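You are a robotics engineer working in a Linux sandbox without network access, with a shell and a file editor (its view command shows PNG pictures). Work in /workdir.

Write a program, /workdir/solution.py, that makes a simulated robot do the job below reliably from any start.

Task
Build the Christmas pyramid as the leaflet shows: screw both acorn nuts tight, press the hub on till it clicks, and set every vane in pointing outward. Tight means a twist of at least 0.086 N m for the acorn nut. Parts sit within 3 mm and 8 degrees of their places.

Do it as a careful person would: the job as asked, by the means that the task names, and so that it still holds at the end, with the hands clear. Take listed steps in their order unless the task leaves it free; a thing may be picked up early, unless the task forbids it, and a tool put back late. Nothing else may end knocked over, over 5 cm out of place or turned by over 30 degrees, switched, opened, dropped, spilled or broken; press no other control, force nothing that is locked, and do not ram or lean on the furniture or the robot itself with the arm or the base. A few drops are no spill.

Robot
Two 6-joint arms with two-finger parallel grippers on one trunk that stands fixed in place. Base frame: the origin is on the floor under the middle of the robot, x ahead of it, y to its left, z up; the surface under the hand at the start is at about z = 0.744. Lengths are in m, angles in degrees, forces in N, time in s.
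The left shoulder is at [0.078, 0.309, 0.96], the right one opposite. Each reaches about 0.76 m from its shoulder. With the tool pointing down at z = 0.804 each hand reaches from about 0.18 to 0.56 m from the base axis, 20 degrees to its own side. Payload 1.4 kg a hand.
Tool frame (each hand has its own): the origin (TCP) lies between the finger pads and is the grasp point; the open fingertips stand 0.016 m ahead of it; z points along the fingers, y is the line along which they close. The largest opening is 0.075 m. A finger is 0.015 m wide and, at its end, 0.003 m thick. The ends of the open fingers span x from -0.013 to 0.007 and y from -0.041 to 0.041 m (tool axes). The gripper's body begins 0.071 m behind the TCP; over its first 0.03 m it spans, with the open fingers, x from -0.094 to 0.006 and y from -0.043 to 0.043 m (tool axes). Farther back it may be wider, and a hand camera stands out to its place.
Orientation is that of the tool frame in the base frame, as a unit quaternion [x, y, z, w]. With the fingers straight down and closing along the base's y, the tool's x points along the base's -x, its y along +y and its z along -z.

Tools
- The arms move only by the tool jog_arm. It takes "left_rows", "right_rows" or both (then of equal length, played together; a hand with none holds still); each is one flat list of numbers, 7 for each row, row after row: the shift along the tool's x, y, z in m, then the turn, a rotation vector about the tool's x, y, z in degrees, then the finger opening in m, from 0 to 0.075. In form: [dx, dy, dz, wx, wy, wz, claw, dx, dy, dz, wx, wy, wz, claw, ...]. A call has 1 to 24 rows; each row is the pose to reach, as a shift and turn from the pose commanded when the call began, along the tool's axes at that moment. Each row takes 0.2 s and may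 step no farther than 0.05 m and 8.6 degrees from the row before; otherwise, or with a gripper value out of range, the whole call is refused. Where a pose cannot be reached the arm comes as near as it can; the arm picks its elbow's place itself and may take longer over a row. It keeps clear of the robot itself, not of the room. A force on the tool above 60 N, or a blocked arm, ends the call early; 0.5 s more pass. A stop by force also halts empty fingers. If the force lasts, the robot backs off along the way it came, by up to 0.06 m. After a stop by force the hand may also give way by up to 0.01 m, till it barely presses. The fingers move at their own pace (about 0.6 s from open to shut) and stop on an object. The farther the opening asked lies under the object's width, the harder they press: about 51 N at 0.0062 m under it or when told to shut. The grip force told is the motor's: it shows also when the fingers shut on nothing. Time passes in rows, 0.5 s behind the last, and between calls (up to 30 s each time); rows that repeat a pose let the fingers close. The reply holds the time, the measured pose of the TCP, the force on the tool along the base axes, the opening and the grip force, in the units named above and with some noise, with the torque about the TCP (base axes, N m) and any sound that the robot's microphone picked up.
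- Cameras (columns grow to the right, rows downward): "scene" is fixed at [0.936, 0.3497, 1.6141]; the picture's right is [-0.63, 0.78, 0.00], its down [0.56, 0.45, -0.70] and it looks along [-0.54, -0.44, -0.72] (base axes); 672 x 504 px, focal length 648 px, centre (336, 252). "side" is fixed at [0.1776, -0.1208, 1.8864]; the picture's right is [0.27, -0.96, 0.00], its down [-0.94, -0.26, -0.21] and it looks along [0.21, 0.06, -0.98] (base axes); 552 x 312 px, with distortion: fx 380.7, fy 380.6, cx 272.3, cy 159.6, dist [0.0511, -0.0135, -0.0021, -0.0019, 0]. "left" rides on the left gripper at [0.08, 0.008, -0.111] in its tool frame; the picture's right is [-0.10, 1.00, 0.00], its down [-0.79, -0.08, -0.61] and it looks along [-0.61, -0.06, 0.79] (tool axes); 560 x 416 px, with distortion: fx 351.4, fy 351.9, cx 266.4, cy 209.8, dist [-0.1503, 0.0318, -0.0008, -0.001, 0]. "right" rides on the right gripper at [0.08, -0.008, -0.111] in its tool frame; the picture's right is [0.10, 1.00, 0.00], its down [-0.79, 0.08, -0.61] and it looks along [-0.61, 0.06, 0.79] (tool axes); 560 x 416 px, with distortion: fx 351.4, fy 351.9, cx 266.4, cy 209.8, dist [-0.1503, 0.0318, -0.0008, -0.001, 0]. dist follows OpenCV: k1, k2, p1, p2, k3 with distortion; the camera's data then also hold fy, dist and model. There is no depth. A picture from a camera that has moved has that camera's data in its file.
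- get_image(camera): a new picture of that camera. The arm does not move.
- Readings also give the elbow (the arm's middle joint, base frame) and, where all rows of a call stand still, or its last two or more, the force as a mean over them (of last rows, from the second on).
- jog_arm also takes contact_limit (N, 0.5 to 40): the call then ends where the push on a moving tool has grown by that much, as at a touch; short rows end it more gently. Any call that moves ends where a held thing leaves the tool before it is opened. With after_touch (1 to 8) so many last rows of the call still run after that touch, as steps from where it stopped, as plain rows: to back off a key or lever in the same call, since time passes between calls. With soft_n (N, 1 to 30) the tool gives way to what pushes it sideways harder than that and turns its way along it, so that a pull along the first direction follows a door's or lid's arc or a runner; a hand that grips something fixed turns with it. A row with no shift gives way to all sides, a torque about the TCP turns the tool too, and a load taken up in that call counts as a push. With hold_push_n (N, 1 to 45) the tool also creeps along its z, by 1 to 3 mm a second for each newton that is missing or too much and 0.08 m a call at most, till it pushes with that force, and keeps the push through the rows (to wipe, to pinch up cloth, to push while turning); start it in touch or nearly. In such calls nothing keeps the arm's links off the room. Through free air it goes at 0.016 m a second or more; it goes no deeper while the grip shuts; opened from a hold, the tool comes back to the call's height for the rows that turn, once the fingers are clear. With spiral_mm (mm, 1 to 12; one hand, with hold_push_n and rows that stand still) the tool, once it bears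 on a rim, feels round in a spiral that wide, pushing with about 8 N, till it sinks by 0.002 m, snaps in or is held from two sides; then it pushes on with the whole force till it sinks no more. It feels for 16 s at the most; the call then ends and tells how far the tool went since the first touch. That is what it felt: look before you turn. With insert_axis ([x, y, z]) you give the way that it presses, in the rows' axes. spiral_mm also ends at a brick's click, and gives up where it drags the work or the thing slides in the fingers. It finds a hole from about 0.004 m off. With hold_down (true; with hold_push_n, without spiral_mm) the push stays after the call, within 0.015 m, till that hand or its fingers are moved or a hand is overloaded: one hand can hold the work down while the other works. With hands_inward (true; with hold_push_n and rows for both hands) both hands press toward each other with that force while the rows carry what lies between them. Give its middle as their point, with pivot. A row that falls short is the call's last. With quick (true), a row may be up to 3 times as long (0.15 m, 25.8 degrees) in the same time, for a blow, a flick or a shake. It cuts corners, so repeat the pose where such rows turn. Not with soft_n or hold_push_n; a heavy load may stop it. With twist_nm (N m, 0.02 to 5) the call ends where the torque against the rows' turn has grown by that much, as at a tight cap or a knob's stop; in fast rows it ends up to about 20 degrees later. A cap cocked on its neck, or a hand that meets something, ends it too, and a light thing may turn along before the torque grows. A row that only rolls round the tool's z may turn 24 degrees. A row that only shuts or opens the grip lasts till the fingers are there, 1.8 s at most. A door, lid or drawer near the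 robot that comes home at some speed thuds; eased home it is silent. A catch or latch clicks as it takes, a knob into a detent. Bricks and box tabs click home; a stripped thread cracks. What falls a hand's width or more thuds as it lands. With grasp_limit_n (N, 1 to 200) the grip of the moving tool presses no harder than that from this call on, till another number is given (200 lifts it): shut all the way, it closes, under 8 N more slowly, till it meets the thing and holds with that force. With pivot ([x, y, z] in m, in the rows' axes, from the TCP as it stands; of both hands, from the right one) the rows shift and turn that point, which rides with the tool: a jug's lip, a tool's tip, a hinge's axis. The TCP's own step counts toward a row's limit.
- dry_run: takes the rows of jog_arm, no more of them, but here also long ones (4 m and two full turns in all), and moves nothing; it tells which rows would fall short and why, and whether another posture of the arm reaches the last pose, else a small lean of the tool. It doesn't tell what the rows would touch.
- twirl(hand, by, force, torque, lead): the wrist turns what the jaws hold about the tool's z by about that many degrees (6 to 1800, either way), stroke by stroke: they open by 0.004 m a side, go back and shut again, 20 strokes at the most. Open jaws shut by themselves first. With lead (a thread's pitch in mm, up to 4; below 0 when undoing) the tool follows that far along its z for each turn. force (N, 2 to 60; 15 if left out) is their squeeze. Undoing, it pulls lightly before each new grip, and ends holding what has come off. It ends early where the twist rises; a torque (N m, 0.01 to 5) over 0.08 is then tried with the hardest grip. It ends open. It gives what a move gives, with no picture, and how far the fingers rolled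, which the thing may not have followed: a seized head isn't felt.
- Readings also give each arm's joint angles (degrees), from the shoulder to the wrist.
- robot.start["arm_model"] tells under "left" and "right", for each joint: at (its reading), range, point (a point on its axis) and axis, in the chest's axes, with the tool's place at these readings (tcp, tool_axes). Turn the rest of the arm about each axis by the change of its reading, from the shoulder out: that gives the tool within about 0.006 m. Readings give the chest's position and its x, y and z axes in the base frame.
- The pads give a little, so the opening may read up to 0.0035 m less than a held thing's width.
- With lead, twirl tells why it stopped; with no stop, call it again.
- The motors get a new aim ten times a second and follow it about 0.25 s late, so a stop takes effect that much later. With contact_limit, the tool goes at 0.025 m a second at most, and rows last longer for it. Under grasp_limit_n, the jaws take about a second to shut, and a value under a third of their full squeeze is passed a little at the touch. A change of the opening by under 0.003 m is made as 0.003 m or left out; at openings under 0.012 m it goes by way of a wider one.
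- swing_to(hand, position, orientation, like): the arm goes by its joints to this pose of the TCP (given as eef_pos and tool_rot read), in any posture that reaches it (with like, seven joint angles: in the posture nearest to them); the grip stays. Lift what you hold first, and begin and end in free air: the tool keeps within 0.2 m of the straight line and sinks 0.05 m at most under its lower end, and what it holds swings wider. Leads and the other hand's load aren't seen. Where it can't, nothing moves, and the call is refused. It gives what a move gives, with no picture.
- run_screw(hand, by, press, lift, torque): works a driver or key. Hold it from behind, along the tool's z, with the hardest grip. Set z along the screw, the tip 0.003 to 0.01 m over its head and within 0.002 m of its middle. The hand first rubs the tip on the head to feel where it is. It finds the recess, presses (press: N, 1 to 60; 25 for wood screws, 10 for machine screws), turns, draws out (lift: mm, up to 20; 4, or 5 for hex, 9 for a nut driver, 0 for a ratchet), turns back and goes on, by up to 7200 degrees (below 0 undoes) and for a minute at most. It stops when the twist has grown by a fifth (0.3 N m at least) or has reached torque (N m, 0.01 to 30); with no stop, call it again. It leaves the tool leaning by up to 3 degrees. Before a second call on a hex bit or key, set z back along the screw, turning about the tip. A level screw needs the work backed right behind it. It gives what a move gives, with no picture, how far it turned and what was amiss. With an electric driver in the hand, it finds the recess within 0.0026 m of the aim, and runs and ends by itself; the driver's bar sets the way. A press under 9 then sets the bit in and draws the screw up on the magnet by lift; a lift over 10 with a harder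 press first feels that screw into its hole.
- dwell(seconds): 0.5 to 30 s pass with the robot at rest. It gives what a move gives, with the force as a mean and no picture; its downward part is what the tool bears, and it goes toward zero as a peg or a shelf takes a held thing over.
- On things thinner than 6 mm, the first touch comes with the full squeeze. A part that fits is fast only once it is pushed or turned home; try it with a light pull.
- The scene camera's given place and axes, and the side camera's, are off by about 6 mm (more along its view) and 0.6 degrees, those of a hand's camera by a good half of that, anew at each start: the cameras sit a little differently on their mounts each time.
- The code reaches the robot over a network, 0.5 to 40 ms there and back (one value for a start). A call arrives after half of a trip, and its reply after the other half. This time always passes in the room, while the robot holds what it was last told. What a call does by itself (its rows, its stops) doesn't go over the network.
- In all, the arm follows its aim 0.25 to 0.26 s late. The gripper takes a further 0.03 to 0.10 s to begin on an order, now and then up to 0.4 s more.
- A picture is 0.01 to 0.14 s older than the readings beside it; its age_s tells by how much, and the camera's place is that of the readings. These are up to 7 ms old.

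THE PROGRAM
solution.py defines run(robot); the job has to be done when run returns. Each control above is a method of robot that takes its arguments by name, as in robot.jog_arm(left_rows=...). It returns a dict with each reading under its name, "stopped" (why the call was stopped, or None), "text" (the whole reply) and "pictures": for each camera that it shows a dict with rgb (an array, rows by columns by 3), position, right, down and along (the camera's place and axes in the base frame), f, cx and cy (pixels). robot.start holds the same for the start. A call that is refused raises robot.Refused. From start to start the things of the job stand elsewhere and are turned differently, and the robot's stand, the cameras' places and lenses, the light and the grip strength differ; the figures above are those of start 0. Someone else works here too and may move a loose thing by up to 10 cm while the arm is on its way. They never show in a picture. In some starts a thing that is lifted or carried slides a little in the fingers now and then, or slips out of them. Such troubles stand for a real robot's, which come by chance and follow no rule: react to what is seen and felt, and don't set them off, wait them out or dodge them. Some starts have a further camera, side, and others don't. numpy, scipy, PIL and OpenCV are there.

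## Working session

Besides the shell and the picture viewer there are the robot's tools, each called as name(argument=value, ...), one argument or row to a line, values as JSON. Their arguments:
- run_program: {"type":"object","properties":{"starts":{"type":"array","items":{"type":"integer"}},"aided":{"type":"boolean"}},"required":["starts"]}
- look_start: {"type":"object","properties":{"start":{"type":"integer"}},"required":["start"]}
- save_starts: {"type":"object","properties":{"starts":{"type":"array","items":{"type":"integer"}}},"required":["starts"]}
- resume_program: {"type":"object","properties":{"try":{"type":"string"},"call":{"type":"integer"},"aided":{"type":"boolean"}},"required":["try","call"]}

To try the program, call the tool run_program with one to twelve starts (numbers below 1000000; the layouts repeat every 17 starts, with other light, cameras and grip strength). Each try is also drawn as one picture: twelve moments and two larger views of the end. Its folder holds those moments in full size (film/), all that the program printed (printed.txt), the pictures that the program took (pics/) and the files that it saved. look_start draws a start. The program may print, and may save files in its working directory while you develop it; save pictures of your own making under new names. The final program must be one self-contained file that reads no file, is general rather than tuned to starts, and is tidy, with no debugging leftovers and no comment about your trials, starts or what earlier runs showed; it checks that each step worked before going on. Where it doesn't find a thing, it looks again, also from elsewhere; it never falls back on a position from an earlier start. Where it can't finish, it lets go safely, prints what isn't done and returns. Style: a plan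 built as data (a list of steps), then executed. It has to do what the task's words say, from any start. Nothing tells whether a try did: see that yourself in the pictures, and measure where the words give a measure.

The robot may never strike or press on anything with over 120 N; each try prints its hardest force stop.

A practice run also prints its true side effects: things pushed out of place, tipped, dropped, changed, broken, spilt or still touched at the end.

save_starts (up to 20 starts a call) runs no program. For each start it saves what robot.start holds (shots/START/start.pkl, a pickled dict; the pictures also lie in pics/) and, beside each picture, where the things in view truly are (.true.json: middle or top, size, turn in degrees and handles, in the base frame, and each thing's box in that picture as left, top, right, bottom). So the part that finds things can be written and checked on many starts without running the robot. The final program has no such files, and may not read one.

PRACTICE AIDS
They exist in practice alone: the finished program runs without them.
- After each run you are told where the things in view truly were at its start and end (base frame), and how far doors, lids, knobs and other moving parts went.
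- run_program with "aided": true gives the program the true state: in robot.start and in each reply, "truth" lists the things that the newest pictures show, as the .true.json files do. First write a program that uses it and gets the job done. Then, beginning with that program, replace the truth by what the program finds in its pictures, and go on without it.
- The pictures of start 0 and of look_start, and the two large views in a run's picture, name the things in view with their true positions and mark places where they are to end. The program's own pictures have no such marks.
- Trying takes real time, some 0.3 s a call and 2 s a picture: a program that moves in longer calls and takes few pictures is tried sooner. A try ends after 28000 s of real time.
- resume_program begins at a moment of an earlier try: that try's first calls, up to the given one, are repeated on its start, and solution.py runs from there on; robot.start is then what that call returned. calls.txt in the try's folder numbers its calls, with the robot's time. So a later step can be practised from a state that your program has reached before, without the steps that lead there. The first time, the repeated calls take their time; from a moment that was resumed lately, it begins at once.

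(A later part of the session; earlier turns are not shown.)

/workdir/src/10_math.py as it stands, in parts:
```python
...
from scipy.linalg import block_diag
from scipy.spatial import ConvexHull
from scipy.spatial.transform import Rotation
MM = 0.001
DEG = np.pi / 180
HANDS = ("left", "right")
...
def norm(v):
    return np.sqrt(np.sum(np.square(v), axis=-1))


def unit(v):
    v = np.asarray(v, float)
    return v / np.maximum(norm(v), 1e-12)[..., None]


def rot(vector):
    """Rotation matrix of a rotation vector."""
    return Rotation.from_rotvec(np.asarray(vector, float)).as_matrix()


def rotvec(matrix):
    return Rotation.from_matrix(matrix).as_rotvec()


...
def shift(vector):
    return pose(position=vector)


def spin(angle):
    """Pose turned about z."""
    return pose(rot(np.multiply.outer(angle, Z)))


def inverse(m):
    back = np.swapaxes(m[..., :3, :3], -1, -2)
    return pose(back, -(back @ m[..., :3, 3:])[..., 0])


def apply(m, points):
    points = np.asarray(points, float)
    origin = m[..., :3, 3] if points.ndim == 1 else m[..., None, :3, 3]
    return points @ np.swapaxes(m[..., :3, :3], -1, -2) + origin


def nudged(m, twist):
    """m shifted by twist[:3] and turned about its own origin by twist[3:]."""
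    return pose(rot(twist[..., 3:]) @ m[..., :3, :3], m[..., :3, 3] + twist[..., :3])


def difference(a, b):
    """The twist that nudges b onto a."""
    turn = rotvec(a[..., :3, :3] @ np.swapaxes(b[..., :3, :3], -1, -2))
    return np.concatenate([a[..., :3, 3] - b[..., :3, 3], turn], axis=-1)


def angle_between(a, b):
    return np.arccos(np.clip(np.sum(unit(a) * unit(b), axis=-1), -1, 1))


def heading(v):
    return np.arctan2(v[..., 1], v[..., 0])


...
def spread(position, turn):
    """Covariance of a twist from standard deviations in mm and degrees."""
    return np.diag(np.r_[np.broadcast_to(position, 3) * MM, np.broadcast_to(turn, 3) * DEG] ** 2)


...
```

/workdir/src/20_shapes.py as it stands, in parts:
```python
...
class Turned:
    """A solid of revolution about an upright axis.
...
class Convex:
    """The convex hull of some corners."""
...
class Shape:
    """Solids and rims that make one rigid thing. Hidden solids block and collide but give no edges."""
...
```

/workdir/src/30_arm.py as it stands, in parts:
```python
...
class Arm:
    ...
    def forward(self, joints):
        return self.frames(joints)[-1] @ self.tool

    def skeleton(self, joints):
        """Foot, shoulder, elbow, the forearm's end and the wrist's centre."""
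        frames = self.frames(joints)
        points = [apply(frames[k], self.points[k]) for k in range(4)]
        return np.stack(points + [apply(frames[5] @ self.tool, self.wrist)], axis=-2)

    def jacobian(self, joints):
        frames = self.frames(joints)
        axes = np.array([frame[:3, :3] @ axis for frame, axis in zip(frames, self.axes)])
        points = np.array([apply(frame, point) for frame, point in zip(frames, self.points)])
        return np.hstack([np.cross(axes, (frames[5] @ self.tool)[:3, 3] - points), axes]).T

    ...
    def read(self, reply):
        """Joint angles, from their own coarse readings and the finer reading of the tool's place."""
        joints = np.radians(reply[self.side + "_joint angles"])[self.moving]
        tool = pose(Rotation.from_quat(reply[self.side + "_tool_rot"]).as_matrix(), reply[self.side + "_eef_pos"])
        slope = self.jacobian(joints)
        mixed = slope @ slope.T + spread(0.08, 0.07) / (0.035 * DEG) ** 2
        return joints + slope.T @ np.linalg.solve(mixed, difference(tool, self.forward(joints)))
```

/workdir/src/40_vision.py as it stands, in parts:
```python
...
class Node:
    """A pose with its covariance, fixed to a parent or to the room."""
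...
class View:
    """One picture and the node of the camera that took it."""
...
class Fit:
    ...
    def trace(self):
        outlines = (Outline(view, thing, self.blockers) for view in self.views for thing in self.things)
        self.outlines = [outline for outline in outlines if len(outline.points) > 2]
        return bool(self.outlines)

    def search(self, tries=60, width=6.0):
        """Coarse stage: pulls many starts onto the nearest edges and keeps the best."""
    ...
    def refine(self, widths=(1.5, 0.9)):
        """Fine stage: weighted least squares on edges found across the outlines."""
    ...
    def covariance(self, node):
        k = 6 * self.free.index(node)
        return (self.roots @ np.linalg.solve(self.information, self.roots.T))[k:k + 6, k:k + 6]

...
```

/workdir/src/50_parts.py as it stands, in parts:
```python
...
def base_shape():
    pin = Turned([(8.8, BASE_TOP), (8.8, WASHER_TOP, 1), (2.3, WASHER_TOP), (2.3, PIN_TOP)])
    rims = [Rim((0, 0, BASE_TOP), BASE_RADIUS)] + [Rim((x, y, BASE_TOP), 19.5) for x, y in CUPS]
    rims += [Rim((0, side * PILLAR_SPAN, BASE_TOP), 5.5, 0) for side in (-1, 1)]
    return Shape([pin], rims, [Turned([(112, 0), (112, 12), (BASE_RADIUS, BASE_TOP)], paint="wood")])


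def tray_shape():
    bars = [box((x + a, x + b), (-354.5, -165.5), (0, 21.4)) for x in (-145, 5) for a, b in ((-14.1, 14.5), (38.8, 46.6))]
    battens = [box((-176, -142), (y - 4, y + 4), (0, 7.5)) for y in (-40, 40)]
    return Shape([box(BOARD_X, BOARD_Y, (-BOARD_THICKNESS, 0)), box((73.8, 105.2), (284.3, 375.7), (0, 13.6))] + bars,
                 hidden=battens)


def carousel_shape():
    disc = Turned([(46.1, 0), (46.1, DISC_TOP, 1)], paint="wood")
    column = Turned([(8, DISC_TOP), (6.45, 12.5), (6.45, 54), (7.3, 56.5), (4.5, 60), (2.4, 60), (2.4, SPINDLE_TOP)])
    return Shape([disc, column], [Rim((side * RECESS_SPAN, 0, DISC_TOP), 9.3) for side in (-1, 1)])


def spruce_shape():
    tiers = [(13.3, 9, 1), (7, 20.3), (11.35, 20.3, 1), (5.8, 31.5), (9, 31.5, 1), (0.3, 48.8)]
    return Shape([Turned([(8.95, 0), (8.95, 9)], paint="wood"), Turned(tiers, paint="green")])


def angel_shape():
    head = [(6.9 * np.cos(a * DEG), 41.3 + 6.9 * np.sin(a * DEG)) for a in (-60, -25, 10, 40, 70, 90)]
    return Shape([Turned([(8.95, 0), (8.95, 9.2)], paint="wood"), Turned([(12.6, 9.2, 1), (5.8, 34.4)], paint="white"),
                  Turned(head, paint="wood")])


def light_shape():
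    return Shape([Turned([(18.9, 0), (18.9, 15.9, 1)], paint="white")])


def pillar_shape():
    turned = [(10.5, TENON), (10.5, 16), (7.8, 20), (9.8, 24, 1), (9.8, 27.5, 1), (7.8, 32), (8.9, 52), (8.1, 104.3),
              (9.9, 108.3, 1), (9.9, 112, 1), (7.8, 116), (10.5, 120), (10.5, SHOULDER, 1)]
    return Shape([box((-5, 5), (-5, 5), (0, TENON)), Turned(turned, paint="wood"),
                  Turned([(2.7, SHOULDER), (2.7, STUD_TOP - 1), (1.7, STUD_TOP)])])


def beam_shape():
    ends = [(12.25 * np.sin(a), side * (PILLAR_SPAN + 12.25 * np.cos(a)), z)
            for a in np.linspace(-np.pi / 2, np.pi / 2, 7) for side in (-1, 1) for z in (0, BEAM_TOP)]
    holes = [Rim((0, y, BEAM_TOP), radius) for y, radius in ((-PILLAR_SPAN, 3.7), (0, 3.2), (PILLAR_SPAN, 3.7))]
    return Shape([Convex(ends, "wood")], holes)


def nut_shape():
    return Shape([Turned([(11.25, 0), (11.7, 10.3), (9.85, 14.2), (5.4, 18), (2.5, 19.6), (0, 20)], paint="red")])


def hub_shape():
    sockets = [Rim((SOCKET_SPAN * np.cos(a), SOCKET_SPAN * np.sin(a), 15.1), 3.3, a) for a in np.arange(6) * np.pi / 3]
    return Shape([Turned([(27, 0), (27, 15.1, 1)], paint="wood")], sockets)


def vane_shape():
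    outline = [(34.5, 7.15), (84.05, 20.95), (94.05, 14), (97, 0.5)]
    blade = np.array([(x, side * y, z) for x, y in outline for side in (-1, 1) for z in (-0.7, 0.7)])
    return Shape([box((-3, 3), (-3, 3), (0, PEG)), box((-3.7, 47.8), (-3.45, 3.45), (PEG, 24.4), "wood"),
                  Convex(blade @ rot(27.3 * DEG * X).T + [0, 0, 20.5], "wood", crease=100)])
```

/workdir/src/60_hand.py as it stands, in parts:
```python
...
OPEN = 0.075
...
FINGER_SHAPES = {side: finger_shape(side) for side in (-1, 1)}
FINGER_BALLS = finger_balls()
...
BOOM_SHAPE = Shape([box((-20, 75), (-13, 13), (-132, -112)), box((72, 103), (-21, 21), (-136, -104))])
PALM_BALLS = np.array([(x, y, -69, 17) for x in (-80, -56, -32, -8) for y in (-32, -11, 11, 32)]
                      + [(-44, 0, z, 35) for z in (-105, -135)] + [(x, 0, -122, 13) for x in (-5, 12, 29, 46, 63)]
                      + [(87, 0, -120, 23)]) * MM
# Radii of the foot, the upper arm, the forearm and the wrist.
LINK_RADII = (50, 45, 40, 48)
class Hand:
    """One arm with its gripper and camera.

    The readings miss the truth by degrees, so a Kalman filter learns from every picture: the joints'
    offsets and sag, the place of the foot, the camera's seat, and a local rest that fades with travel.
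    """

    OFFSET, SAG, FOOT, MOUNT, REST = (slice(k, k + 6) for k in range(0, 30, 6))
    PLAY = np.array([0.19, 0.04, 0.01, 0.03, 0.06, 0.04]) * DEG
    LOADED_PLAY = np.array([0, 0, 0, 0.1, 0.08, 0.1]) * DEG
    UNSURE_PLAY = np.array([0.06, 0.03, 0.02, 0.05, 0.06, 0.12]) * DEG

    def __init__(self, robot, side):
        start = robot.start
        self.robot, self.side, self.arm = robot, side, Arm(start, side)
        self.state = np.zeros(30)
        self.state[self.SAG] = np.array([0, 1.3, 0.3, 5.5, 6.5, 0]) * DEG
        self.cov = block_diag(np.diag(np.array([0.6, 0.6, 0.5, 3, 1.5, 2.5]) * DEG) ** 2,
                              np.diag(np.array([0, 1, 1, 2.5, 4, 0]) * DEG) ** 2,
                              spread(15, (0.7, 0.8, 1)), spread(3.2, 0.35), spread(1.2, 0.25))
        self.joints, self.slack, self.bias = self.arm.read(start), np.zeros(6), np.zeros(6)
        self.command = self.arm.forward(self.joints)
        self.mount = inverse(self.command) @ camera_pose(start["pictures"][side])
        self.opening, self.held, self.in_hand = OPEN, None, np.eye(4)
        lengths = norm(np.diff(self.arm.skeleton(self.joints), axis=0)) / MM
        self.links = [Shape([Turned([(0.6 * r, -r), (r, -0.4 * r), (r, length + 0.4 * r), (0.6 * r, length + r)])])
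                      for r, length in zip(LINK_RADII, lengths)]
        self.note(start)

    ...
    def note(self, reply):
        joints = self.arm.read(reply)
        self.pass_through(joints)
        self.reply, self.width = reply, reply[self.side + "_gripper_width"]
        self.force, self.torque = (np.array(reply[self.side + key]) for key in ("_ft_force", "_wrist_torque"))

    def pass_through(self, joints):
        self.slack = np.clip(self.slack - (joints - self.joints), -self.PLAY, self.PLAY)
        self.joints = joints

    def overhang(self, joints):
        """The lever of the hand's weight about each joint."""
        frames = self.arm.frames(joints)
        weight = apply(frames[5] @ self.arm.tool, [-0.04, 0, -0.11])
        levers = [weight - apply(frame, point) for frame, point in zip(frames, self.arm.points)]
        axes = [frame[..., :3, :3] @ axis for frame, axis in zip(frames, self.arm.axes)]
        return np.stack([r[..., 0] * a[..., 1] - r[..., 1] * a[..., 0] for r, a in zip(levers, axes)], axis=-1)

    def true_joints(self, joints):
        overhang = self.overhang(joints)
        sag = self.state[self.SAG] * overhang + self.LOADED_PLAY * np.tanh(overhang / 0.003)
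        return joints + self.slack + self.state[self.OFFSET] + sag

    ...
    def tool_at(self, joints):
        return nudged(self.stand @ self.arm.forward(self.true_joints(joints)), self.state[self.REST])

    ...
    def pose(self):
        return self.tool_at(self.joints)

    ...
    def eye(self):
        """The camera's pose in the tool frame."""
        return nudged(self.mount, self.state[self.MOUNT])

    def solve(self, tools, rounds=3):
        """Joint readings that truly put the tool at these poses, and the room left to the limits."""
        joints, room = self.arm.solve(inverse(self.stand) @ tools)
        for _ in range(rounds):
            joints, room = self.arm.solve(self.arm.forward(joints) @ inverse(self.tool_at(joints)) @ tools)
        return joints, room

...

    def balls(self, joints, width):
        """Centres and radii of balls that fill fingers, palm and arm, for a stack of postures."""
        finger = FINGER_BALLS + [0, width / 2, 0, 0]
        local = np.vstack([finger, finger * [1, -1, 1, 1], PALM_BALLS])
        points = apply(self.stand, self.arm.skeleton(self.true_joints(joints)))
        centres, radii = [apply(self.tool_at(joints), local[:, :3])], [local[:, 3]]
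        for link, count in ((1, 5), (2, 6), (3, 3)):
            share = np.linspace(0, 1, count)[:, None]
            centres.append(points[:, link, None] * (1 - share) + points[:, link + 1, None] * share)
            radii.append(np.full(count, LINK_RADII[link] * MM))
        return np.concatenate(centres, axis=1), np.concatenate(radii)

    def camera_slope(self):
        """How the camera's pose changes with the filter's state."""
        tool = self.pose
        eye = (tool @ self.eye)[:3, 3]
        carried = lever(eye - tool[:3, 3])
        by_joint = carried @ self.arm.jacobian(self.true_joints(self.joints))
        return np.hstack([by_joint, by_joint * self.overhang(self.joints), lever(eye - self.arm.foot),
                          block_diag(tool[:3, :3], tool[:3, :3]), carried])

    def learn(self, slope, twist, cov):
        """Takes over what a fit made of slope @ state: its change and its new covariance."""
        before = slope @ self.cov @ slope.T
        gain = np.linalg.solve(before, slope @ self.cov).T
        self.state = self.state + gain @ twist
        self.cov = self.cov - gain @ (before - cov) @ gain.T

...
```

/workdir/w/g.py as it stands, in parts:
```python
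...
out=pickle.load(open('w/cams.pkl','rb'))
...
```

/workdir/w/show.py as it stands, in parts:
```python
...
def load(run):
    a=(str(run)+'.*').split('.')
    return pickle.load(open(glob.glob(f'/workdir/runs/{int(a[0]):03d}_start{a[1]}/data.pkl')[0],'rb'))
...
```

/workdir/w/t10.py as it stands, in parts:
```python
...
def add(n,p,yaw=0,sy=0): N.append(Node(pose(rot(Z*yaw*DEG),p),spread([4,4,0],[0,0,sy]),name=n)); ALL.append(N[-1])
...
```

View /workdir/w/a.png

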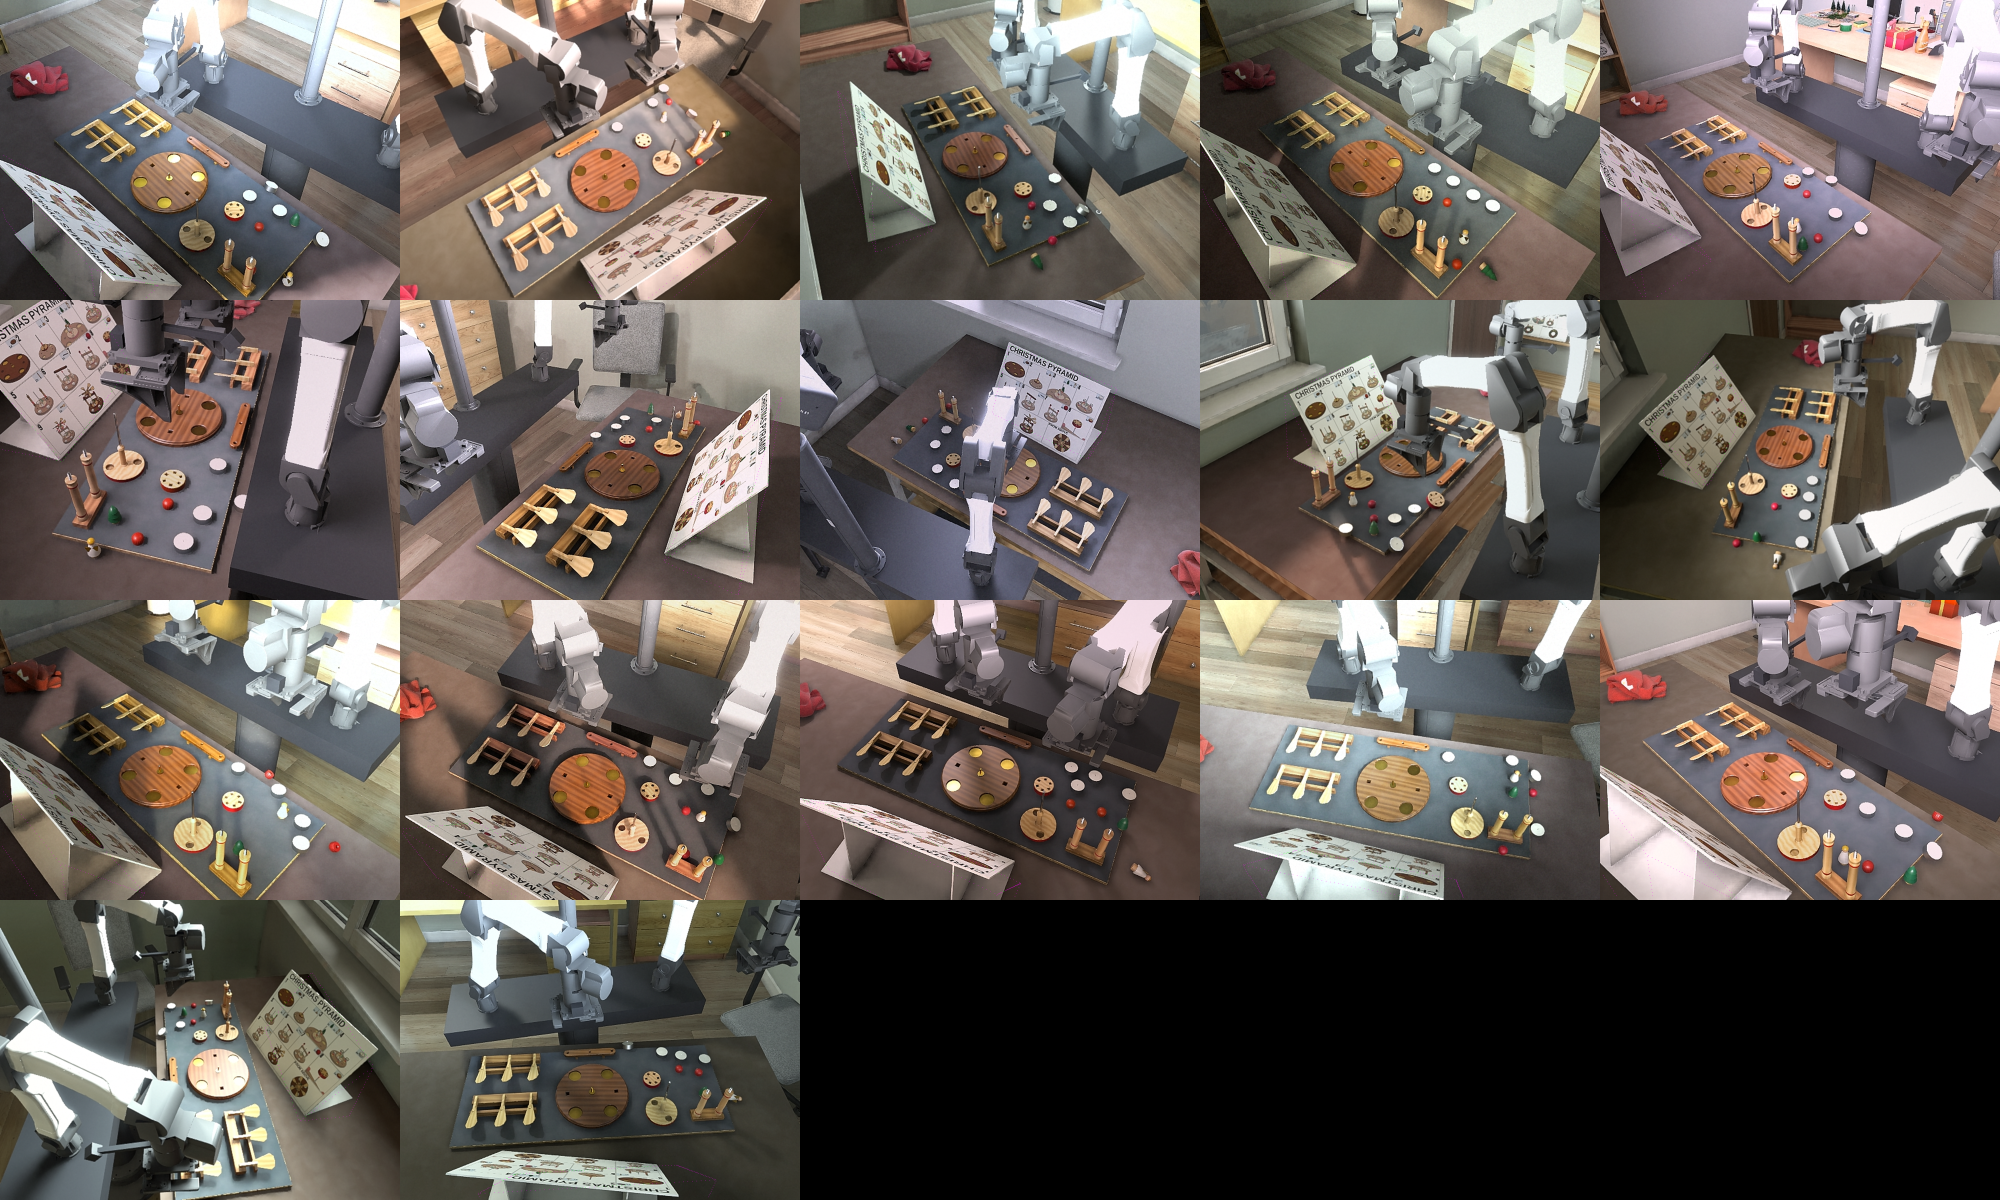

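```bash
cd /workdir && python3 - <<'E'
import re
s=open('src/60_hand.py').read()
s=s.replace("""np.array([0.6, 0.6, 0.5, 3, 1.5, 2.5])""","""np.array([0, 0.6, 0.5, 3, 1.5, 2.5])""")
s=s.replace("""spread(15, (0.7, 0.8, 1)), spread(3.2, 0.35), spread(1.2, 0.25))""","""spread(15, (0.7, 0.8, 1.2)), spread(3.2, 0.35), self.REST_COV)""")
s=s.replace("""    UNSURE_PLAY =""","""    REST_COV = spread(0.9, 0.2)
    UNSURE_PLAY =""")
s=s.replace("""        self.command = self.arm.forward(self.joints)
""","""        self.command, self.adrift, self.seen_at = self.arm.forward(self.joints), True, self.joints
""")
s=s.replace("""        self.opening, self.held, self.in_hand = OPEN, None, np.eye(4)
""","""        self.opening, self.held, self.finger_looks = OPEN, None, 0
        self.tool = Node(self.pose)
""")
s=s.replace("""        self.force, self.torque = (np.array(reply[self.side + key]) for key in ("_ft_force", "_wrist_torque"))
""","""        self.force, self.torque = (np.array(reply[self.side + key]) for key in ("_ft_force", "_wrist_torque"))
        self.tool.local = self.pose
""")
a=s.index("    def learn(")
s=s[:a]+'''    def forget(self):
        """Lets what was learnt of the last posture fade with the way gone since."""
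        way = self.joints - self.seen_at
        keep = np.ones(30)
        keep[self.REST] = np.exp(-norm(way) / 0.6 - 0.01)
        self.state, self.cov, self.seen_at = self.state * keep, self.cov * np.outer(keep, keep), self.joints
        play = self.arm.jacobian(self.joints) * self.UNSURE_PLAY * min(norm(way) / DEG, 1)
        self.cov[self.REST, self.REST] += (1 - keep[-1] ** 2) * self.REST_COV + play @ play.T

    def learn(self, slope, twist, cov):
        """Takes over what a fit made of slope @ state: its change and its new covariance."""
        before = slope @ self.cov @ slope.T
        gain = np.linalg.solve(before, slope @ self.cov).T
        self.state = self.state + gain @ twist
        self.cov = self.cov - gain @ (before - cov) @ gain.T
        self.cov = (self.cov + self.cov.T) / 2
        self.tool.local = self.pose

    # Moving.

    def friction(self, joints):
        """How far each joint trails its command."""
        return (np.array([0.22, 0.3, 0.45, 0.3, 0.36, 0.3]) + np.abs(self.overhang(joints)) * [0, 0.8, 0.2, 0.5, 0, 0]) * DEG

    def send(self, commands, **options):
        """Plays joint commands as rows. Tells whether they ran to their end."""
        tools = [self.command]
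        for tool in self.arm.forward(np.array(commands)):
            step = difference(tool, tools[-1])
            count = int(max(norm(step[:3]) / 0.048, norm(step[3:]) / (8.4 * DEG))) + 1
            tools += list(nudged(tools[-1], np.linspace(0, step, count + 1)[1:]))
        self.heard = ""
        for first in range(1, len(tools), 24):
            steps = inverse(self.command) @ tools[first:first + 24]
            shifts, turns = np.round(steps[:, :3, 3], 4), np.round(rotvec(steps[:, :3, :3]) / DEG, 2)
            rows = np.c_[shifts, turns, np.full(len(steps), self.opening)]
            reply = self.robot.jog_arm(**{self.side + "_rows": rows.ravel().tolist()}, **options)
            self.command = self.command @ pose(rot(turns[-1] * DEG), shifts[-1])
            self.heard += reply["text"]
            if reply["stopped"]:
                self.command, self.adrift = self.arm.forward(self.arm.read(reply)), True
                break
        self.note(reply)
        return not reply["stopped"]

    def anchor(self):
        """Rows count from the last command, which a stop leaves unknown. A swing on the spot sets it anew."""
        if self.adrift:
            tool = self.arm.forward(self.joints)
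            position, turn = np.round(tool[:3, 3], 4), np.round(Rotation.from_matrix(tool[:3, :3]).as_quat(), 4)
            try:
                self.note(self.robot.swing_to(hand=self.side, position=position.tolist(), orientation=turn.tolist()))
            except self.robot.Refused:
                return
            self.command, self.adrift = pose(Rotation.from_quat(turn).as_matrix(), position), False

    def follow(self, path, **options):
        """Runs through postures, a row each, with every joint led by as much as it trails."""
        lead, commands = np.zeros(6), []
        for joints in path:
            lead = np.clip(lead + (joints - self.joints) / (0.1 * DEG), -1, 1)
            commands.append(joints + lead * self.friction(joints))
            self.pass_through(joints)
        return self.send(commands, **options)

    def line(self, start, goal, step):
        """Postures along the straight way between two tool poses, and the room they leave to the limits."""
        way = difference(goal, start)
        count = int(max(norm(way[:3]), norm(way[3:]) * 0.12) / step) + 1
        return self.solve(nudged(start, np.linspace(0, way, count + 1)[1:]))

    def glide(self, *goals, step=4 * MM, **options):
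        """Moves along straight lines, as far as the arm reaches."""
        paths, rooms = zip(*(self.line(a, b, step) for a, b in zip((self.pose,) + goals, goals)))
        path = np.vstack(paths)[np.minimum.accumulate(np.concatenate(rooms)) > DEG]
        return len(path) > 0 and self.follow(path, **options)

    def jaws(self, opening, squeeze=None):
        self.opening = float(np.clip(opening, 0, OPEN))
        return self.send([self.joints] * (3 if squeeze is None else 7), **({"grasp_limit_n": squeeze} if squeeze else {}))
'''
s=s.replace("self.joints, self.slack, self.bias = self.arm.read(start), np.zeros(6), np.zeros(6)","self.joints, self.slack, self.heard = self.arm.read(start), np.zeros(6), \"\"")
open('src/60_hand.py','w').write(s)
E
cat w/t15.py; cat w/t10.py; grep -n "finger\|MOUNT" -r runs/012_start6/*.py 2>/dev/null | head; ls runs/012_start6; cat w/kin.py | grep -A6 "def ori"
```

```text
from pm import *
out=pickle.load(open('w/cams.pkl','rb'))
SH={n:globals()[n+'_shape']() for n in('base','tray','vane','pillar','beam')}
for run,s in(('8.22',22),('8.6',6),('8.9',9)):
  P=load(run)['pics']; K=kitpose(truth(s))@shift([-.001,0,0])
  W=[Node(K@shift(np.array(p)*MM),shape=SH[n],name=n) for n,p in[('base',(0,0,0)),('tray',(0,0,0)),('beam',BATTENS)]+[('vane',p) for p in RACK_PEGS]+[('pillar',p) for p in STAND_HOLES]]
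  for h in HANDS:
    H=np.eye(11)*1e-3;g=np.zeros(11)
    for i,p in enumerate(P):
        if (run,i) in out and p['cam']==h and p['tag']=='cal':
            cam=Node(out[run,i][0],spread(30,5)); tool=Node(inverse(camera_pose(p))@tool_pose(p['r'],h),parent=cam)
            v=View(p,cam,fingers(tool,p['r'][h+'_gripper_width'])); F=Fit([v],W,[cam],W); F.trace(); A=[];B=[];O=[];Wt=[]
            for o in F.outlines:
                px,nr,mo=o.projected([cam,W[0]]); off,w=v.crossings(px,nr); m=np.einsum('ni,nik->nk',nr,mo); A.append(m[:,:6]@F.roots); u=px-v.centre; r2=np.sum(u**2,1)/351**2
                B.append(np.c_[nr*u*.01,nr,np.sum(nr*u,1)*r2*.01,m[:,6:9]*MM,m[:,9:]*DEG]);O.append(off);Wt.append(w)
            A,B,off,w=map(np.vstack,(A,B,O,Wt))
            l=w*np.exp(-.5*(off/1.3)**2); sh=l/(l.sum(1,keepdims=True)+.25); Ww=sh.sum(1); b=(sh*off).sum(1)
            AA=(A.T*Ww)@A+np.eye(6); AB=(A.T*Ww)@B
            H+=(B.T*Ww)@B-AB.T@np.linalg.solve(AA,AB); g+=B.T@b-AB.T@np.linalg.solve(AA,A.T@b); pp=p
    print(run,h,np.linalg.solve(H,g),np.sqrt(np.diag(np.linalg.inv(H)))[:5],pp['f'],pp['cx'])
from g import *
par.update(pa=4,pb=8,pw=7.8,pc=12,pd=15.5,pe=9.8,pf=20,pg=7.8,qa=4,qb=8,qw=7.8)
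HY=float(sys.argv[1]); par.update(hs=19,hq=3.3,HH=16,hz=15,c1=8,cz1=54,cz=56,cz2=60,c3=7.8)
jobs=getjobs(['5.5'],lambda r,i,p:i in(27,29,30,31,32,33,34,35,36,37,38,39,40,42,44),cov=(3,.5))
K=jobs[0].K; V={}
for F in jobs:
    v=F.views[0]; v.camera.local=out[F.key][4]; F.priors=[v.camera.local]; F.search(30,3).refine(); v._nearest=None; V[F.key[1]]=v; v.blockers=[b for b in F.blockers if b not in F.things]
W=jobs[-1].things
def onz(i,u,v,z):
    d=V[i].rays([559-u,415-v])[0];c=V[i].camera.position; p=c+d*(K.position[2]+z/1000-c[2])/d[2]; p[2]=K.position[2]; return p
N=[]
def add(n,p,yaw=0,sy=0): N.append(Node(pose(rot(Z*yaw*DEG),p),spread([4,4,0],[0,0,sy]),name=n)); ALL.append(N[-1])
add('angel',[.424,.4,K.position[2]-.012]);add('spruce',[.412,.326,K.position[2]]);add('nut',onz(31,228/1.15,331/1.15,11));add('nut',onz(31,42/1.15,347/1.15,11));add('hub',onz(31,339/1.15,263/1.15,18),HY,4)
add('carousel',onz(42,(1085-644)/1.15,(1200-956)/1.15,10),30,30)
mk(par)
for n in N:
    if n.name=='hub':
        L0=n.local; R=[]
        for a in range(0,60,8):
            n.local=L0@spin(a*DEG); R.append((Fit(list(V.values()),[n],[n],W+N).search(30,5).refine().quality,n.local))
        n.local=max(R,key=lambda r:r[0])[1]
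    F=Fit([V[i] for i in V if i>33 or n.name!='carousel'],[n],[n],W+N).search(100,5).refine(); print(n.name,heading(n.pose[:3,0])/DEG,F.quality,apply(inverse(K.pose),n.position)*1000)
for v in V.values(): v._nearest=None
J1=Fit(list(V.values()),W+N[:-1],N[:-1]+[v.camera for v in V.values()],W+N)
J2=Fit([V[i] for i in V if i>33],N[-1:],N[-1:],W+N)
nm='fr az ar az2 ar2 hd hc e0 e1 e2 f0 f1 f2 g0 g1 eh nr0 nr nz n1 n2 nh HR HH hz hs hq lr lh cR cb ch c2 c3 hdz sp ho hr'.split()
shapefit(mk,par,nm,[J1,J2],4,1.8);shapefit(mk,par,nm,[J1,J2],3,1.); save()
ims=[]
for F in jobs: F.things=N; F.blockers=W+N
for n,k,r in(('angel',3,32),('spruce',2,32),('nut',3,20),('hub',4,36),('carousel',3,80)): ims+=best(jobs[:13] if n!='carousel' else jobs[6:],n,k,r,380,.5)[0]
mont(ims,5,'w/a.png')
16:            cam=Node(h.eye,h.cov[h.MOUNT,h.MOUNT]); f=[Node(shift(s*h.width/2*Y),shape=FINGER_SHAPES[s]) for s in(-1,1)]
17:            F=Fit([View(p,cam)],f,[cam],f).search(60,8).refine(); h.learn(np.eye(30)[h.MOUNT],difference(cam.pose,h.eye),F.covariance(cam)); print('mount',F.quality,tw(h.state[h.MOUNT]))
calls.txt
film
film.png
log.txt
pics
printed.txt
solution.py
def ori(yaw,pitch,roll=0): return Rz(yaw)@Ry(-pitch)@DOWN@Rz(roll)
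J=[0,1,3,4,5,6]
class Kin:
    def __init__(s,start,h):
        m=start['arm_model'][h]
        C=np.array(start['chest axes']).T; c=np.array(start['chest position'])
        s.at=np.radians(m['at'])[J]; s.lim=np.radians(m['range'])[J]
```

```bash
cd /workdir && python3 - <<'E'
s=open('src/60_hand.py').read()
s=s.replace("""        self.tool = Node(self.pose)
""","""        self.camera = Node(np.eye(4))
        self.tool = Node(np.eye(4), parent=self.camera)
""")
s=s.replace("""("_ft_force", "_wrist_torque"))
        self.tool.local = self.pose
""","""("_ft_force", "_wrist_torque"))
        self.update_nodes()

    def update_nodes(self):
        self.camera.local, self.tool.local = self.pose @ self.eye, inverse(self.eye)
""")
s=s.replace("""/ 2
        self.tool.local = self.pose
""","""/ 2
        self.update_nodes()
""")
s=s.replace("""play @ play.T
""","""play @ play.T
        self.update_nodes()
""")
a=s.index("    def balls("); b=s.index("    def camera_slope")
s=s[:a]+'''    def balls(self, joints, width):
        """Balls that fill palm, fingers and arm in a stack of postures: centres, radii and gaps to its own links."""
        finger = FINGER_BALLS + [0, width / 2, 0, 0]
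        local = np.vstack([PALM_BALLS, finger, finger * [1, -1, 1, 1]])
        points = apply(self.stand, self.arm.skeleton(self.true_joints(joints)))
        centres, radii = [apply(self.tool_at(joints), local[:, :3])], [local[:, 3]]
        for link, count in ((1, 8), (2, 8), (3, 3)):
            share = np.linspace(0, 1, count)[:, None]
            centres.append(points[:, link, None] * (1 - share) + points[:, link + 1, None] * share)
            radii.append(np.full(count, LINK_RADII[link] * MM))
        links = np.concatenate([points[:, :1] - 0.04 * Z, points[:, :1], centres[1], centres[2][:, :-2]], axis=1)
        own = norm(centres[0][:, :len(PALM_BALLS), None] - links[:, None]).min(axis=2) - PALM_BALLS[:, 3] - 0.045
        return np.concatenate(centres, axis=1), np.concatenate(radii), own

'''+s[b:]
s=s.replace("(x, y, -69, 17)","(x, y, -69, 20)").replace("(x, 0, -122, 13)","(x, 0, -122, 16)").replace("(87, 0, -120, 23)","(87, 0, -120, 28)")
open('src/60_hand.py','w').write(s)
E
cat > src/55_kinds.py <<'E'


# A grip: where the pads lie on the part (mm), how wide the part is there and how wide the jaws open for it,
# the turns about the part's axis that it allows, the way back to be clear of the part, and how it is liked.
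Grip = namedtuple("Grip", "point width opening yaws back cost")
# A kind of part: its shape, how many turns about its axis look alike (0: all), its grips and their
# squeeze (N), and how deep it goes into or over its seat (mm).
Kind = namedtuple("Kind", "shape folds grips squeeze depth")

ANY_YAW, HALF_TURNS = tuple(range(0, 360, 15)), (0, 180)
KINDS = {
    "carousel": Kind(carousel_shape(), 2, [Grip((0, 0, 44), 13, 36, ANY_YAW, 50, 0),
                                           Grip((0, 0, 135), 4.8, 30, ANY_YAW, 45, 1)], 30, PIN_TOP - WASHER_TOP),
    "spruce": Kind(spruce_shape(), 0, [Grip((0, 0, 21), 22.5, 40, ANY_YAW, 48, 0)], 15, RECESS_DEPTH),
    "angel": Kind(angel_shape(), 0, [Grip((0, 0, 14), 25, 40, ANY_YAW, 52, 0)], 15, RECESS_DEPTH),
    "tea light": Kind(light_shape(), 0, [Grip((0, 0, z), 37.8, 56, ANY_YAW, 30, z / 4) for z in (13.5, 15.5)], 10, CUP_DEPTH),
    "pillar": Kind(pillar_shape(), 4, [Grip((0, 0, 112), 20.5, 42, ANY_YAW, 50, 0)], 30, TENON),
    "beam": Kind(beam_shape(), 2, [Grip((0, y, 6), 24.5, 44, (90, 270), 60, abs(y) / 20) for y in (0, -18, 18)], 25, 18),
    "nut": Kind(nut_shape(), 0, [Grip((0, 0, 10), 23.4, 42, ANY_YAW, 32, 0)], 15, 3),
    "hub": Kind(hub_shape(), 6, [Grip((0, 0, 10), 54, 72, ANY_YAW, 30, 0)], 40, HUB_BORE),
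    "vane": Kind(vane_shape(), 1, [Grip((18, 0, 20), 6.9, 22, HALF_TURNS, 35, 0)], 25, PEG),
}


class Part(Node):
    """A piece of the kit. Once it is built in, it rides on the piece that holds it."""

    def __init__(self, name, where, cov):
        self.kind, self.built, self.views = KINDS[name], False, []
        super().__init__(where, cov, shape=self.kind.shape, name=name)
        low, high = self.shape.corners.min(axis=0), self.shape.corners.max(axis=0)
        axes = [np.linspace(a, b, 2 * int((b - a) / (14 * MM)) + 3) for a, b in zip(low, high)]
        grid = np.stack(np.meshgrid(*axes), axis=-1).reshape(-1, 3)
        self.dots = grid[self.shape.distance(grid, 4 * MM) < 2.5 * MM]
E
cat > src/65_bench.py <<'E'


# ---------------------------------------------------------------------------
# The bench: what stands where, kept up to date from the hands' cameras.
# ---------------------------------------------------------------------------

class Trouble(Exception):
    """A step did not work out."""


class Bench:
    def __init__(self, robot):
        self.robot, self.parts = robot, []
        self.hands = [Hand(robot, side) for side in HANDS]
        self.kit = Node(np.eye(4))
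        self.tray = Node(np.eye(4), parent=self.kit, shape=tray_shape(), name="tray")
        self.base = Node(np.eye(4), parent=self.kit, shape=base_shape(), name="base")
        leaflet = Convex([(x, y, z) for y in (-230, 230) for x, z in ((215, -12), (330, 290), (400, -12))])
        self.leaflet = Node(np.eye(4), parent=self.kit, shape=Shape([leaflet]), name="leaflet")
        table = box((-235, 600), (-900, 700), (-100, -BOARD_THICKNESS))
        self.table = Node(np.eye(4), parent=self.kit, shape=Shape([table]), name="table")
        trunk = Shape([box((-130, 168), (-442, 442), (790, 862)), Turned([(45, 860), (35, 1700)], (-40, 0))])
        self.trunk = Node(np.eye(4), shape=trunk, name="trunk")

    @property
    def things(self):
        return [self.tray, self.base, self.leaflet, self.trunk] + self.parts

    def other(self, hand):
        return self.hands[hand is self.hands[0]]

    def named(self, name, built):
        return [part for part in self.parts if part.name == name and part.built == built]

    def robot_nodes(self):
        return [node for hand in self.hands for node in hand.nodes()]

    def look(self, hand, marks=None):
        """Takes a picture with a hand and finds the hand's place from the things that stand firm."""
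        view = View(self.robot.get_image(camera=hand.side)["pictures"][hand.side], None)
        hand.forget()
        if hand.finger_looks < 3 and hand.held is None:
            self.find_fingers(hand, view)
        view.camera, view.blockers = hand.camera, self.robot_nodes()
        slope, before = hand.camera_slope(), hand.camera.pose
        hand.camera.cov = slope @ hand.cov @ slope.T
        marks = marks or [self.tray, self.base]
        fit = Fit([view], marks, [hand.camera], self.things)
        doubt = np.sqrt(np.trace(hand.camera.cov[3:, 3:])) * view.focal[0]
        if doubt > 8:
            fit.search(400, 16)
        view.quality = fit.search(30, 4).refine().quality
        if view.quality > 0.3 and fit.count > 25:
            hand.learn(slope, difference(hand.camera.pose, before), fit.covariance(hand.camera))
        hand.update_nodes()
        view.camera, view.blockers = Node(hand.camera.pose), self.robot_nodes()
        return view

    @staticmethod
    def find_fingers(hand, view):
        """The fingers in the picture tell how the camera sits on the hand."""
        view.camera = Node(hand.eye, hand.cov[hand.MOUNT, hand.MOUNT])
        fingers = [Node(shift(side * hand.width / 2 * Y), shape=FINGER_SHAPES[side]) for side in (-1, 1)]
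        fit = Fit([view], fingers, [view.camera], fingers).search(60, 8).refine()
        if fit.quality > 0.55:
            hand.learn(np.eye(30)[hand.MOUNT], difference(view.camera.pose, hand.eye), fit.covariance(view.camera))
            hand.finger_looks += 1

    def measure(self, part, views, cov, tries=40):
        """Fits a part that may have moved by cov (in its parent's axes)."""
        part.cov = cov
        return Fit(views, [part], [part], self.things).search(tries, 6).refine()
E
cat > src/70_plan.py <<'E'


# ---------------------------------------------------------------------------
# Planning: clear postures, and clear ways between them.
# ---------------------------------------------------------------------------

DOWN = np.diag([-1.0, 1, -1])
PAD = np.array([-1, 0, 9]) * MM
LEANS = np.arange(-140, 141, 7)
# A hold on a part: the grip, the tool's pose in the part's frame, and what it costs.
Hold = namedtuple("Hold", "hand grip tool lean cost")


def grip_tools(grip):
    """Tool poses in the part's frame, by yaw and lean."""
    turns = spin(np.radians(grip.yaws))[:, None] @ pose(rot(np.outer(-LEANS * DEG, Y)) @ DOWN)
    return shift(np.array(grip.point) * MM) @ turns @ shift(-PAD)


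class Planner:
    MARGIN = 14 * MM

    def __init__(self, bench):
        self.bench = bench

    def gaps_of(self, hand, centres, radii, skip=()):
        """How far balls are from everything but this hand and its load, up to the margin."""
        bench, points = self.bench, centres.reshape(-1, 3)
        radii = np.broadcast_to(radii, centres.shape[:-1]).ravel()
        gaps = np.full(len(points), self.MARGIN)
        low, high = points - (radii + self.MARGIN)[:, None], points + (radii + self.MARGIN)[:, None]
        least, most = low.min(axis=0), high.max(axis=0)
        for node in bench.things + [bench.table] + bench.other(hand).nodes():
            corners = apply(node.pose, node.shape.corners)
            start, end = corners.min(axis=0), corners.max(axis=0)
            if node is hand.held or node in skip or np.any(start > most) or np.any(end < least):
                continue
            near = np.flatnonzero(low[:, 2] < end[2])
            near = near[np.all((low[near] < end) & (high[near] > start), axis=1)]
            for chosen in (near[radii[near] < 8 * MM], near[radii[near] >= 8 * MM]):
                if len(chosen):
                    local = apply(inverse(node.pose), points[chosen])
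                    distance = node.shape.distance(local, self.MARGIN + radii[chosen].max())
                    gaps[chosen] = np.minimum(gaps[chosen], distance - radii[chosen])
        return gaps.reshape(centres.shape[:-1])

    def gaps(self, hand, joints, width, skip=(), load=None):
        """Centres of the hand's balls in a stack of postures, and their gaps."""
        centres, radii, own = hand.balls(joints, width)
        if load is not None:
            centres = np.concatenate([centres, apply(hand.tool_at(joints) @ load.local, load.dots)], axis=1)
            radii = np.r_[radii, np.full(len(load.dots), 1.5 * MM)]
        gaps = self.gaps_of(hand, centres, radii, skip)
        gaps[:, :own.shape[1]] = np.minimum(gaps[:, :own.shape[1]], own)
        return centres, gaps

    def costs(self, hand, tools, width, skip=(), least=0.0):
        """How awkward tool poses are: near the arm's limits or near things. Infinite where they are not to be had."""
        joints, room = hand.solve(tools)
        costs = np.full(len(tools), np.inf)
        reached = np.flatnonzero((room > 2.5 * DEG) & (joints[:, 2] < 160 * DEG))
        for chosen in np.array_split(reached, len(reached) // 150 + 1) if len(reached) else ():
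            gaps = self.gaps(hand, joints[chosen], width, skip)[1]
            tight, bulky = gaps.min(axis=1), gaps[:, :len(PALM_BALLS)].min(axis=1)
            cost = (2 * np.exp(-room[chosen] / (6 * DEG)) + np.exp((joints[chosen, 2] / DEG - 150) / 10)
                    + 1.5 * np.exp(-(tight - least) / (2 * MM)) + 2 * np.exp(-bulky / (5 * MM)))
            costs[chosen] = np.where(tight >= least, cost, np.inf)
        return costs

    def grip_costs(self, hand, part, grip, where, rise):
        """Costs by yaw and lean of gripping the part at a pose, coming in to it and lifting it by rise."""
        local = grip_tools(grip)
        tools = (where @ local).reshape(-1, 4, 4)
        costs = np.where(tools[:, 2, 2] < 0.1, 0.8 * angle_between(tools[:, :3, 2], -Z) ** 2, np.inf)
        for stage, width in ((tools, grip.opening), (shift(rise * Z) @ tools, grip.width),
                             (tools @ shift(-grip.back * MM * Z), grip.opening),
                             (tools @ shift(-grip.back * MM / 2 * Z), grip.opening), (tools, grip.width)):
            alive = np.flatnonzero(costs < np.inf)
            if len(alive):
                costs[alive] += self.costs(hand, stage[alive], width * MM, [part]) / 2
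        palm = apply(local.reshape(-1, 4, 4), PALM_BALLS[:, :3])
        gaps = part.shape.distance(palm.reshape(-1, 3), 0.05).reshape(palm.shape[:2]) - PALM_BALLS[:, 3]
        return np.where(gaps.min(axis=1) > 2 * MM, costs, np.inf).reshape(local.shape[:2])

    def stations(self, hand, joints):
        """Postures above the given one, some drawn in toward the arm's foot or pushed away from it."""
        tool = hand.tool_at(joints)
        inward = unit((hand.arm.foot - tool[:3, 3]) * [1, 1, 0])
        offsets = [up * Z + back * inward for up in (0.0, 0.025, 0.06, 0.11, 0.17, 0.25) for back in (-0.05, 0, 0.05, 0.13)]
        found, room = hand.solve(shift(np.array(offsets)) @ tool)
        return found[room > 3 * DEG]

    def route(self, hand, goal):
        """Corners of a short way in joint space that keeps the margin, save near its two ends."""
        ends = np.array([hand.joints, goal])
        end_centres, end_gaps = self.gaps(hand, ends, hand.width, load=hand.held)

        def clear(postures):
            centres, gaps = self.gaps(hand, postures, hand.width, load=hand.held)
            needs = [g.min() / 2 + g / 2 - 2 * MM + 0.12 * norm(centres - c) for c, g in zip(end_centres, end_gaps)]
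            return np.all(gaps >= np.minimum(np.minimum(*needs), self.MARGIN - MM), axis=1)

        nodes = np.vstack([self.stations(hand, joints) for joints in (ends[0], ends[1], ends.mean(axis=0))])
        nodes = np.vstack([ends, nodes[clear(nodes)]]) if len(nodes) else ends
        lengths = norm((nodes[:, None] - nodes) * hand.LEVERS) + 0.03
        checked = set()
        for _ in range(300):
            distances, before = dijkstra(lengths, indices=0, return_predecessors=True)
            if distances[1] == np.inf:
                break
            way = [1]
            while way[0] != 0:
                way.insert(0, before[way[0]])
            for a, b in zip(way, way[1:]):
                if (a, b) not in checked:
                    postures = np.linspace(nodes[a], nodes[b], int(lengths[a, b] / 0.009) + 2)
                    if not (clear(postures[2::4]).all() and clear(postures).all()):
                        lengths[a, b] = lengths[b, a] = 0
                        break
                    checked.add((a, b))
            else:
                return nodes[way]
        raise Trouble(f"no clear way for the {hand.side} hand")

    def go(self, hand, tool):
        """Takes the hand through free air to a pose."""
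        goal, room = hand.solve(tool)
        if room < DEG:
            raise Trouble(f"out of reach for the {hand.side} hand")
        hand.anchor()
        corners, path = self.route(hand, goal), []
        for a, b in zip(corners, corners[1:]):
            count = int(max(norm((b - a) * hand.LEVERS) / 0.024, norm(b - a) / (5 * DEG))) + 2
            path += [a + (b - a) * np.sin(np.pi / 2 * (k + 1) / count) ** 2 for k in range(count)]
        if not hand.follow(path + [goal]):
            raise Trouble(f"the {hand.side} hand was stopped on its way: {hand.reply['stopped']}")

    def viewpoint(self, hand, target, distance, steep=60, swing=0):
        """A tool pose whose camera sees target, from about this steepness and this far round from the arm's side."""
        bearing = heading(target - hand.arm.foot)
        options = np.array(list(itertools.product((1, 1.25, 1.6), range(25, 91, 10), range(-100, 101, 20))), float)
        pitch, yaw = options[:, 1] * DEG, bearing + options[:, 2] * DEG
        along = np.c_[np.cos(pitch) * np.cos(yaw), np.cos(pitch) * np.sin(yaw), -np.sin(pitch)]
        right = np.c_[-np.sin(yaw), np.cos(yaw), 0 * yaw]
        eyes = pose(np.stack([right, np.cross(along, right), along], axis=-1), target - along * distance * options[:, :1])
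        tools = eyes @ pose(rot(-8 * DEG * X)) @ inverse(hand.eye)
        costs = self.costs(hand, tools, hand.width, least=self.MARGIN - MM)
        costs += 4 * (options[:, 0] - 1) + ((options[:, 1] - steep) / 20) ** 2 + ((options[:, 2] - swing) / 30) ** 2
        if costs.min() == np.inf:
            raise Trouble(f"the {hand.side} hand finds no place to look from")
        return tools[np.argmin(costs)]

    def park(self, hand):
        self.go(hand, pose(DOWN, hand.arm.foot * [1, 1.35, 1] + [0.21, 0, 0.08]))
E
python3 - <<'E'
s=open('/workdir/src/10_math.py').read()
s=s.replace("from scipy.spatial import Conv","from scipy.sparse.csgraph import dijkstra\nfrom scipy.spatial import Conv")
open('/workdir/src/10_math.py','w').write(s)
s=open('/workdir/src/60_hand.py').read()
s=s.replace("    REST_COV =","    LEVERS = np.array([0.45, 0.4, 0.35, 0.22, 0.2, 0.13])\n    REST_COV =")
open('/workdir/src/60_hand.py','w').write(s)
E
python3 w/t10.py 0 2>&1 | head -8; git init -q . 2>/dev/null; cat w/par.json | head -c 300
```

```text
angel 0.0 0.7181850963730052 [ 41.64 416.12 -12.  ]
spruce 0.0 0.7286804713546821 [ 29.4  342.06   0.  ]
nut 0.0 0.6582906263566081 [-61.58 279.94   0.  ]
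nut 0.0 0.7395914870487904 [-31.31 375.32   0.  ]
hub 39.99892966291358 0.7566693272564617 [-52.51 217.87   0.  ]
carousel 28.829863667943204 0.7791795885533314 [ 78.39 198.55   0.  ]
fr=8.95(0.10,-0.00) az=8.86(0.23,-0.01) ar=12.25(0.12,-0.02) az2=33.74(1.01,-0.22) ar2=5.74(0.36,+0.06) hd=6.77(0.11,-0.08) hc=41.31(0.23,+0.10) e0=9.11(0.14,+0.01) e1=20.35(0.14,+0.00) e2=31.68(0.13,+0.00) f0=13.26(0.07,+0.00) f1=11.32(0.08,-0.00) f2=8.98(0.07,-0.01) g0=7.21(0.41,+0.04) g1=5.73(0.35,-0.01) eh=48.70(0.27,+0.03) nr0=11.05(0.07,-0.00) nr=11.71(0.06,-0.00) nz=10.36(0.24,+0.04) n1=9.72(0.14,+0.07) n2=5.00(0.27,+0.59) nh=20.57(0.20,-0.35) HR=26.80(0.04,-0.04) HH=16.36(0.19,+0.06) hz=15.46(0.13,+0.03) hs=19.00(3.00,+0.00) hq=3.30(3.00,+0.00) lr=18.69(0.04,-0.00) lh=15.91(0.13,+0.01) cR=46.06(0.06,+0.01) cb=-0.08(0.14,+0.02) ch=9.42(0.10,+0.00) c2=6.40(0.07,-0.01) c3=6.91(0.24,+0.04) hdz=1.20(3.00,+0.00) sp=2.24(0.05,-0.01) ho=31.07(0.12,+0.01) hr=9.23(0.09,+0.01) q 0.791
fr=8.94(0.10,+0.00) az=9.24(0.23,+0.01) ar=12.66(0.12,+0.03) az2=34.15(0.84,+0.14) ar2=5.95(0.32,+0.01) hd=6.89(0.11,+0.01) hc=41.37(0.23,-0.02) e0=9.04(0.14,-0.00) e1=20.33(0.14,+0.01) e2=31.52(0.13,-0.00) f0=13.27(0.08,+0.00) f1=11.36(0.08,+0.00) f2=8.98(0.08,-0.00) g0=6.83(0.47,-0.09) g1=5.81(0.37,-0.03) eh=48.84(0.28,-0.01) nr0=11.23(0.07,+0.02) nr=11.69(0.06,-0.02) nz=10.30(0.26,+0.10) n1=9.80(0.16,+0.10) n2=5.25(0.35,+0.46) nh=20.06(0.29,-0.48) HR=26.99(0.04,+0.00) HH=16.11(0.17,-0.00) hz=15.01(0.13,+0.01) hs=19.00(3.00,+0.00) hq=3.30(3.00,+0.00) lr=18.86(0.04,+0.03) lh=15.89(0.13,-0.03) cR=46.16(0.06,+0.01) cb=0.01(0.14,-0.02) ch=9.30(0.10,-0.02) c2=6.44(0.07,-0.00) c3=6.75(0.27,-0.01) hdz=1.20(3.00,+0.00) sp=2.39(0.05,-0.00) ho=31.09(0.13,+0.01) hr=9.26(0.09,-0.00) q 0.795
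{"hdz": 1.2, "fr": 8.93862603852619, "az": 9.240781358881842, "ar": 12.663180690612409, "az2": 34.15115093496577, "ar2": 5.9454236812204035, "hd": 6.8939674061922185, "hc": 41.372276842137246, "e0": 9.042020523604812, "e1": 20.325692919771377, "e2": 31.518012575199542, "f0": 13.27196857092145, "f1":
```

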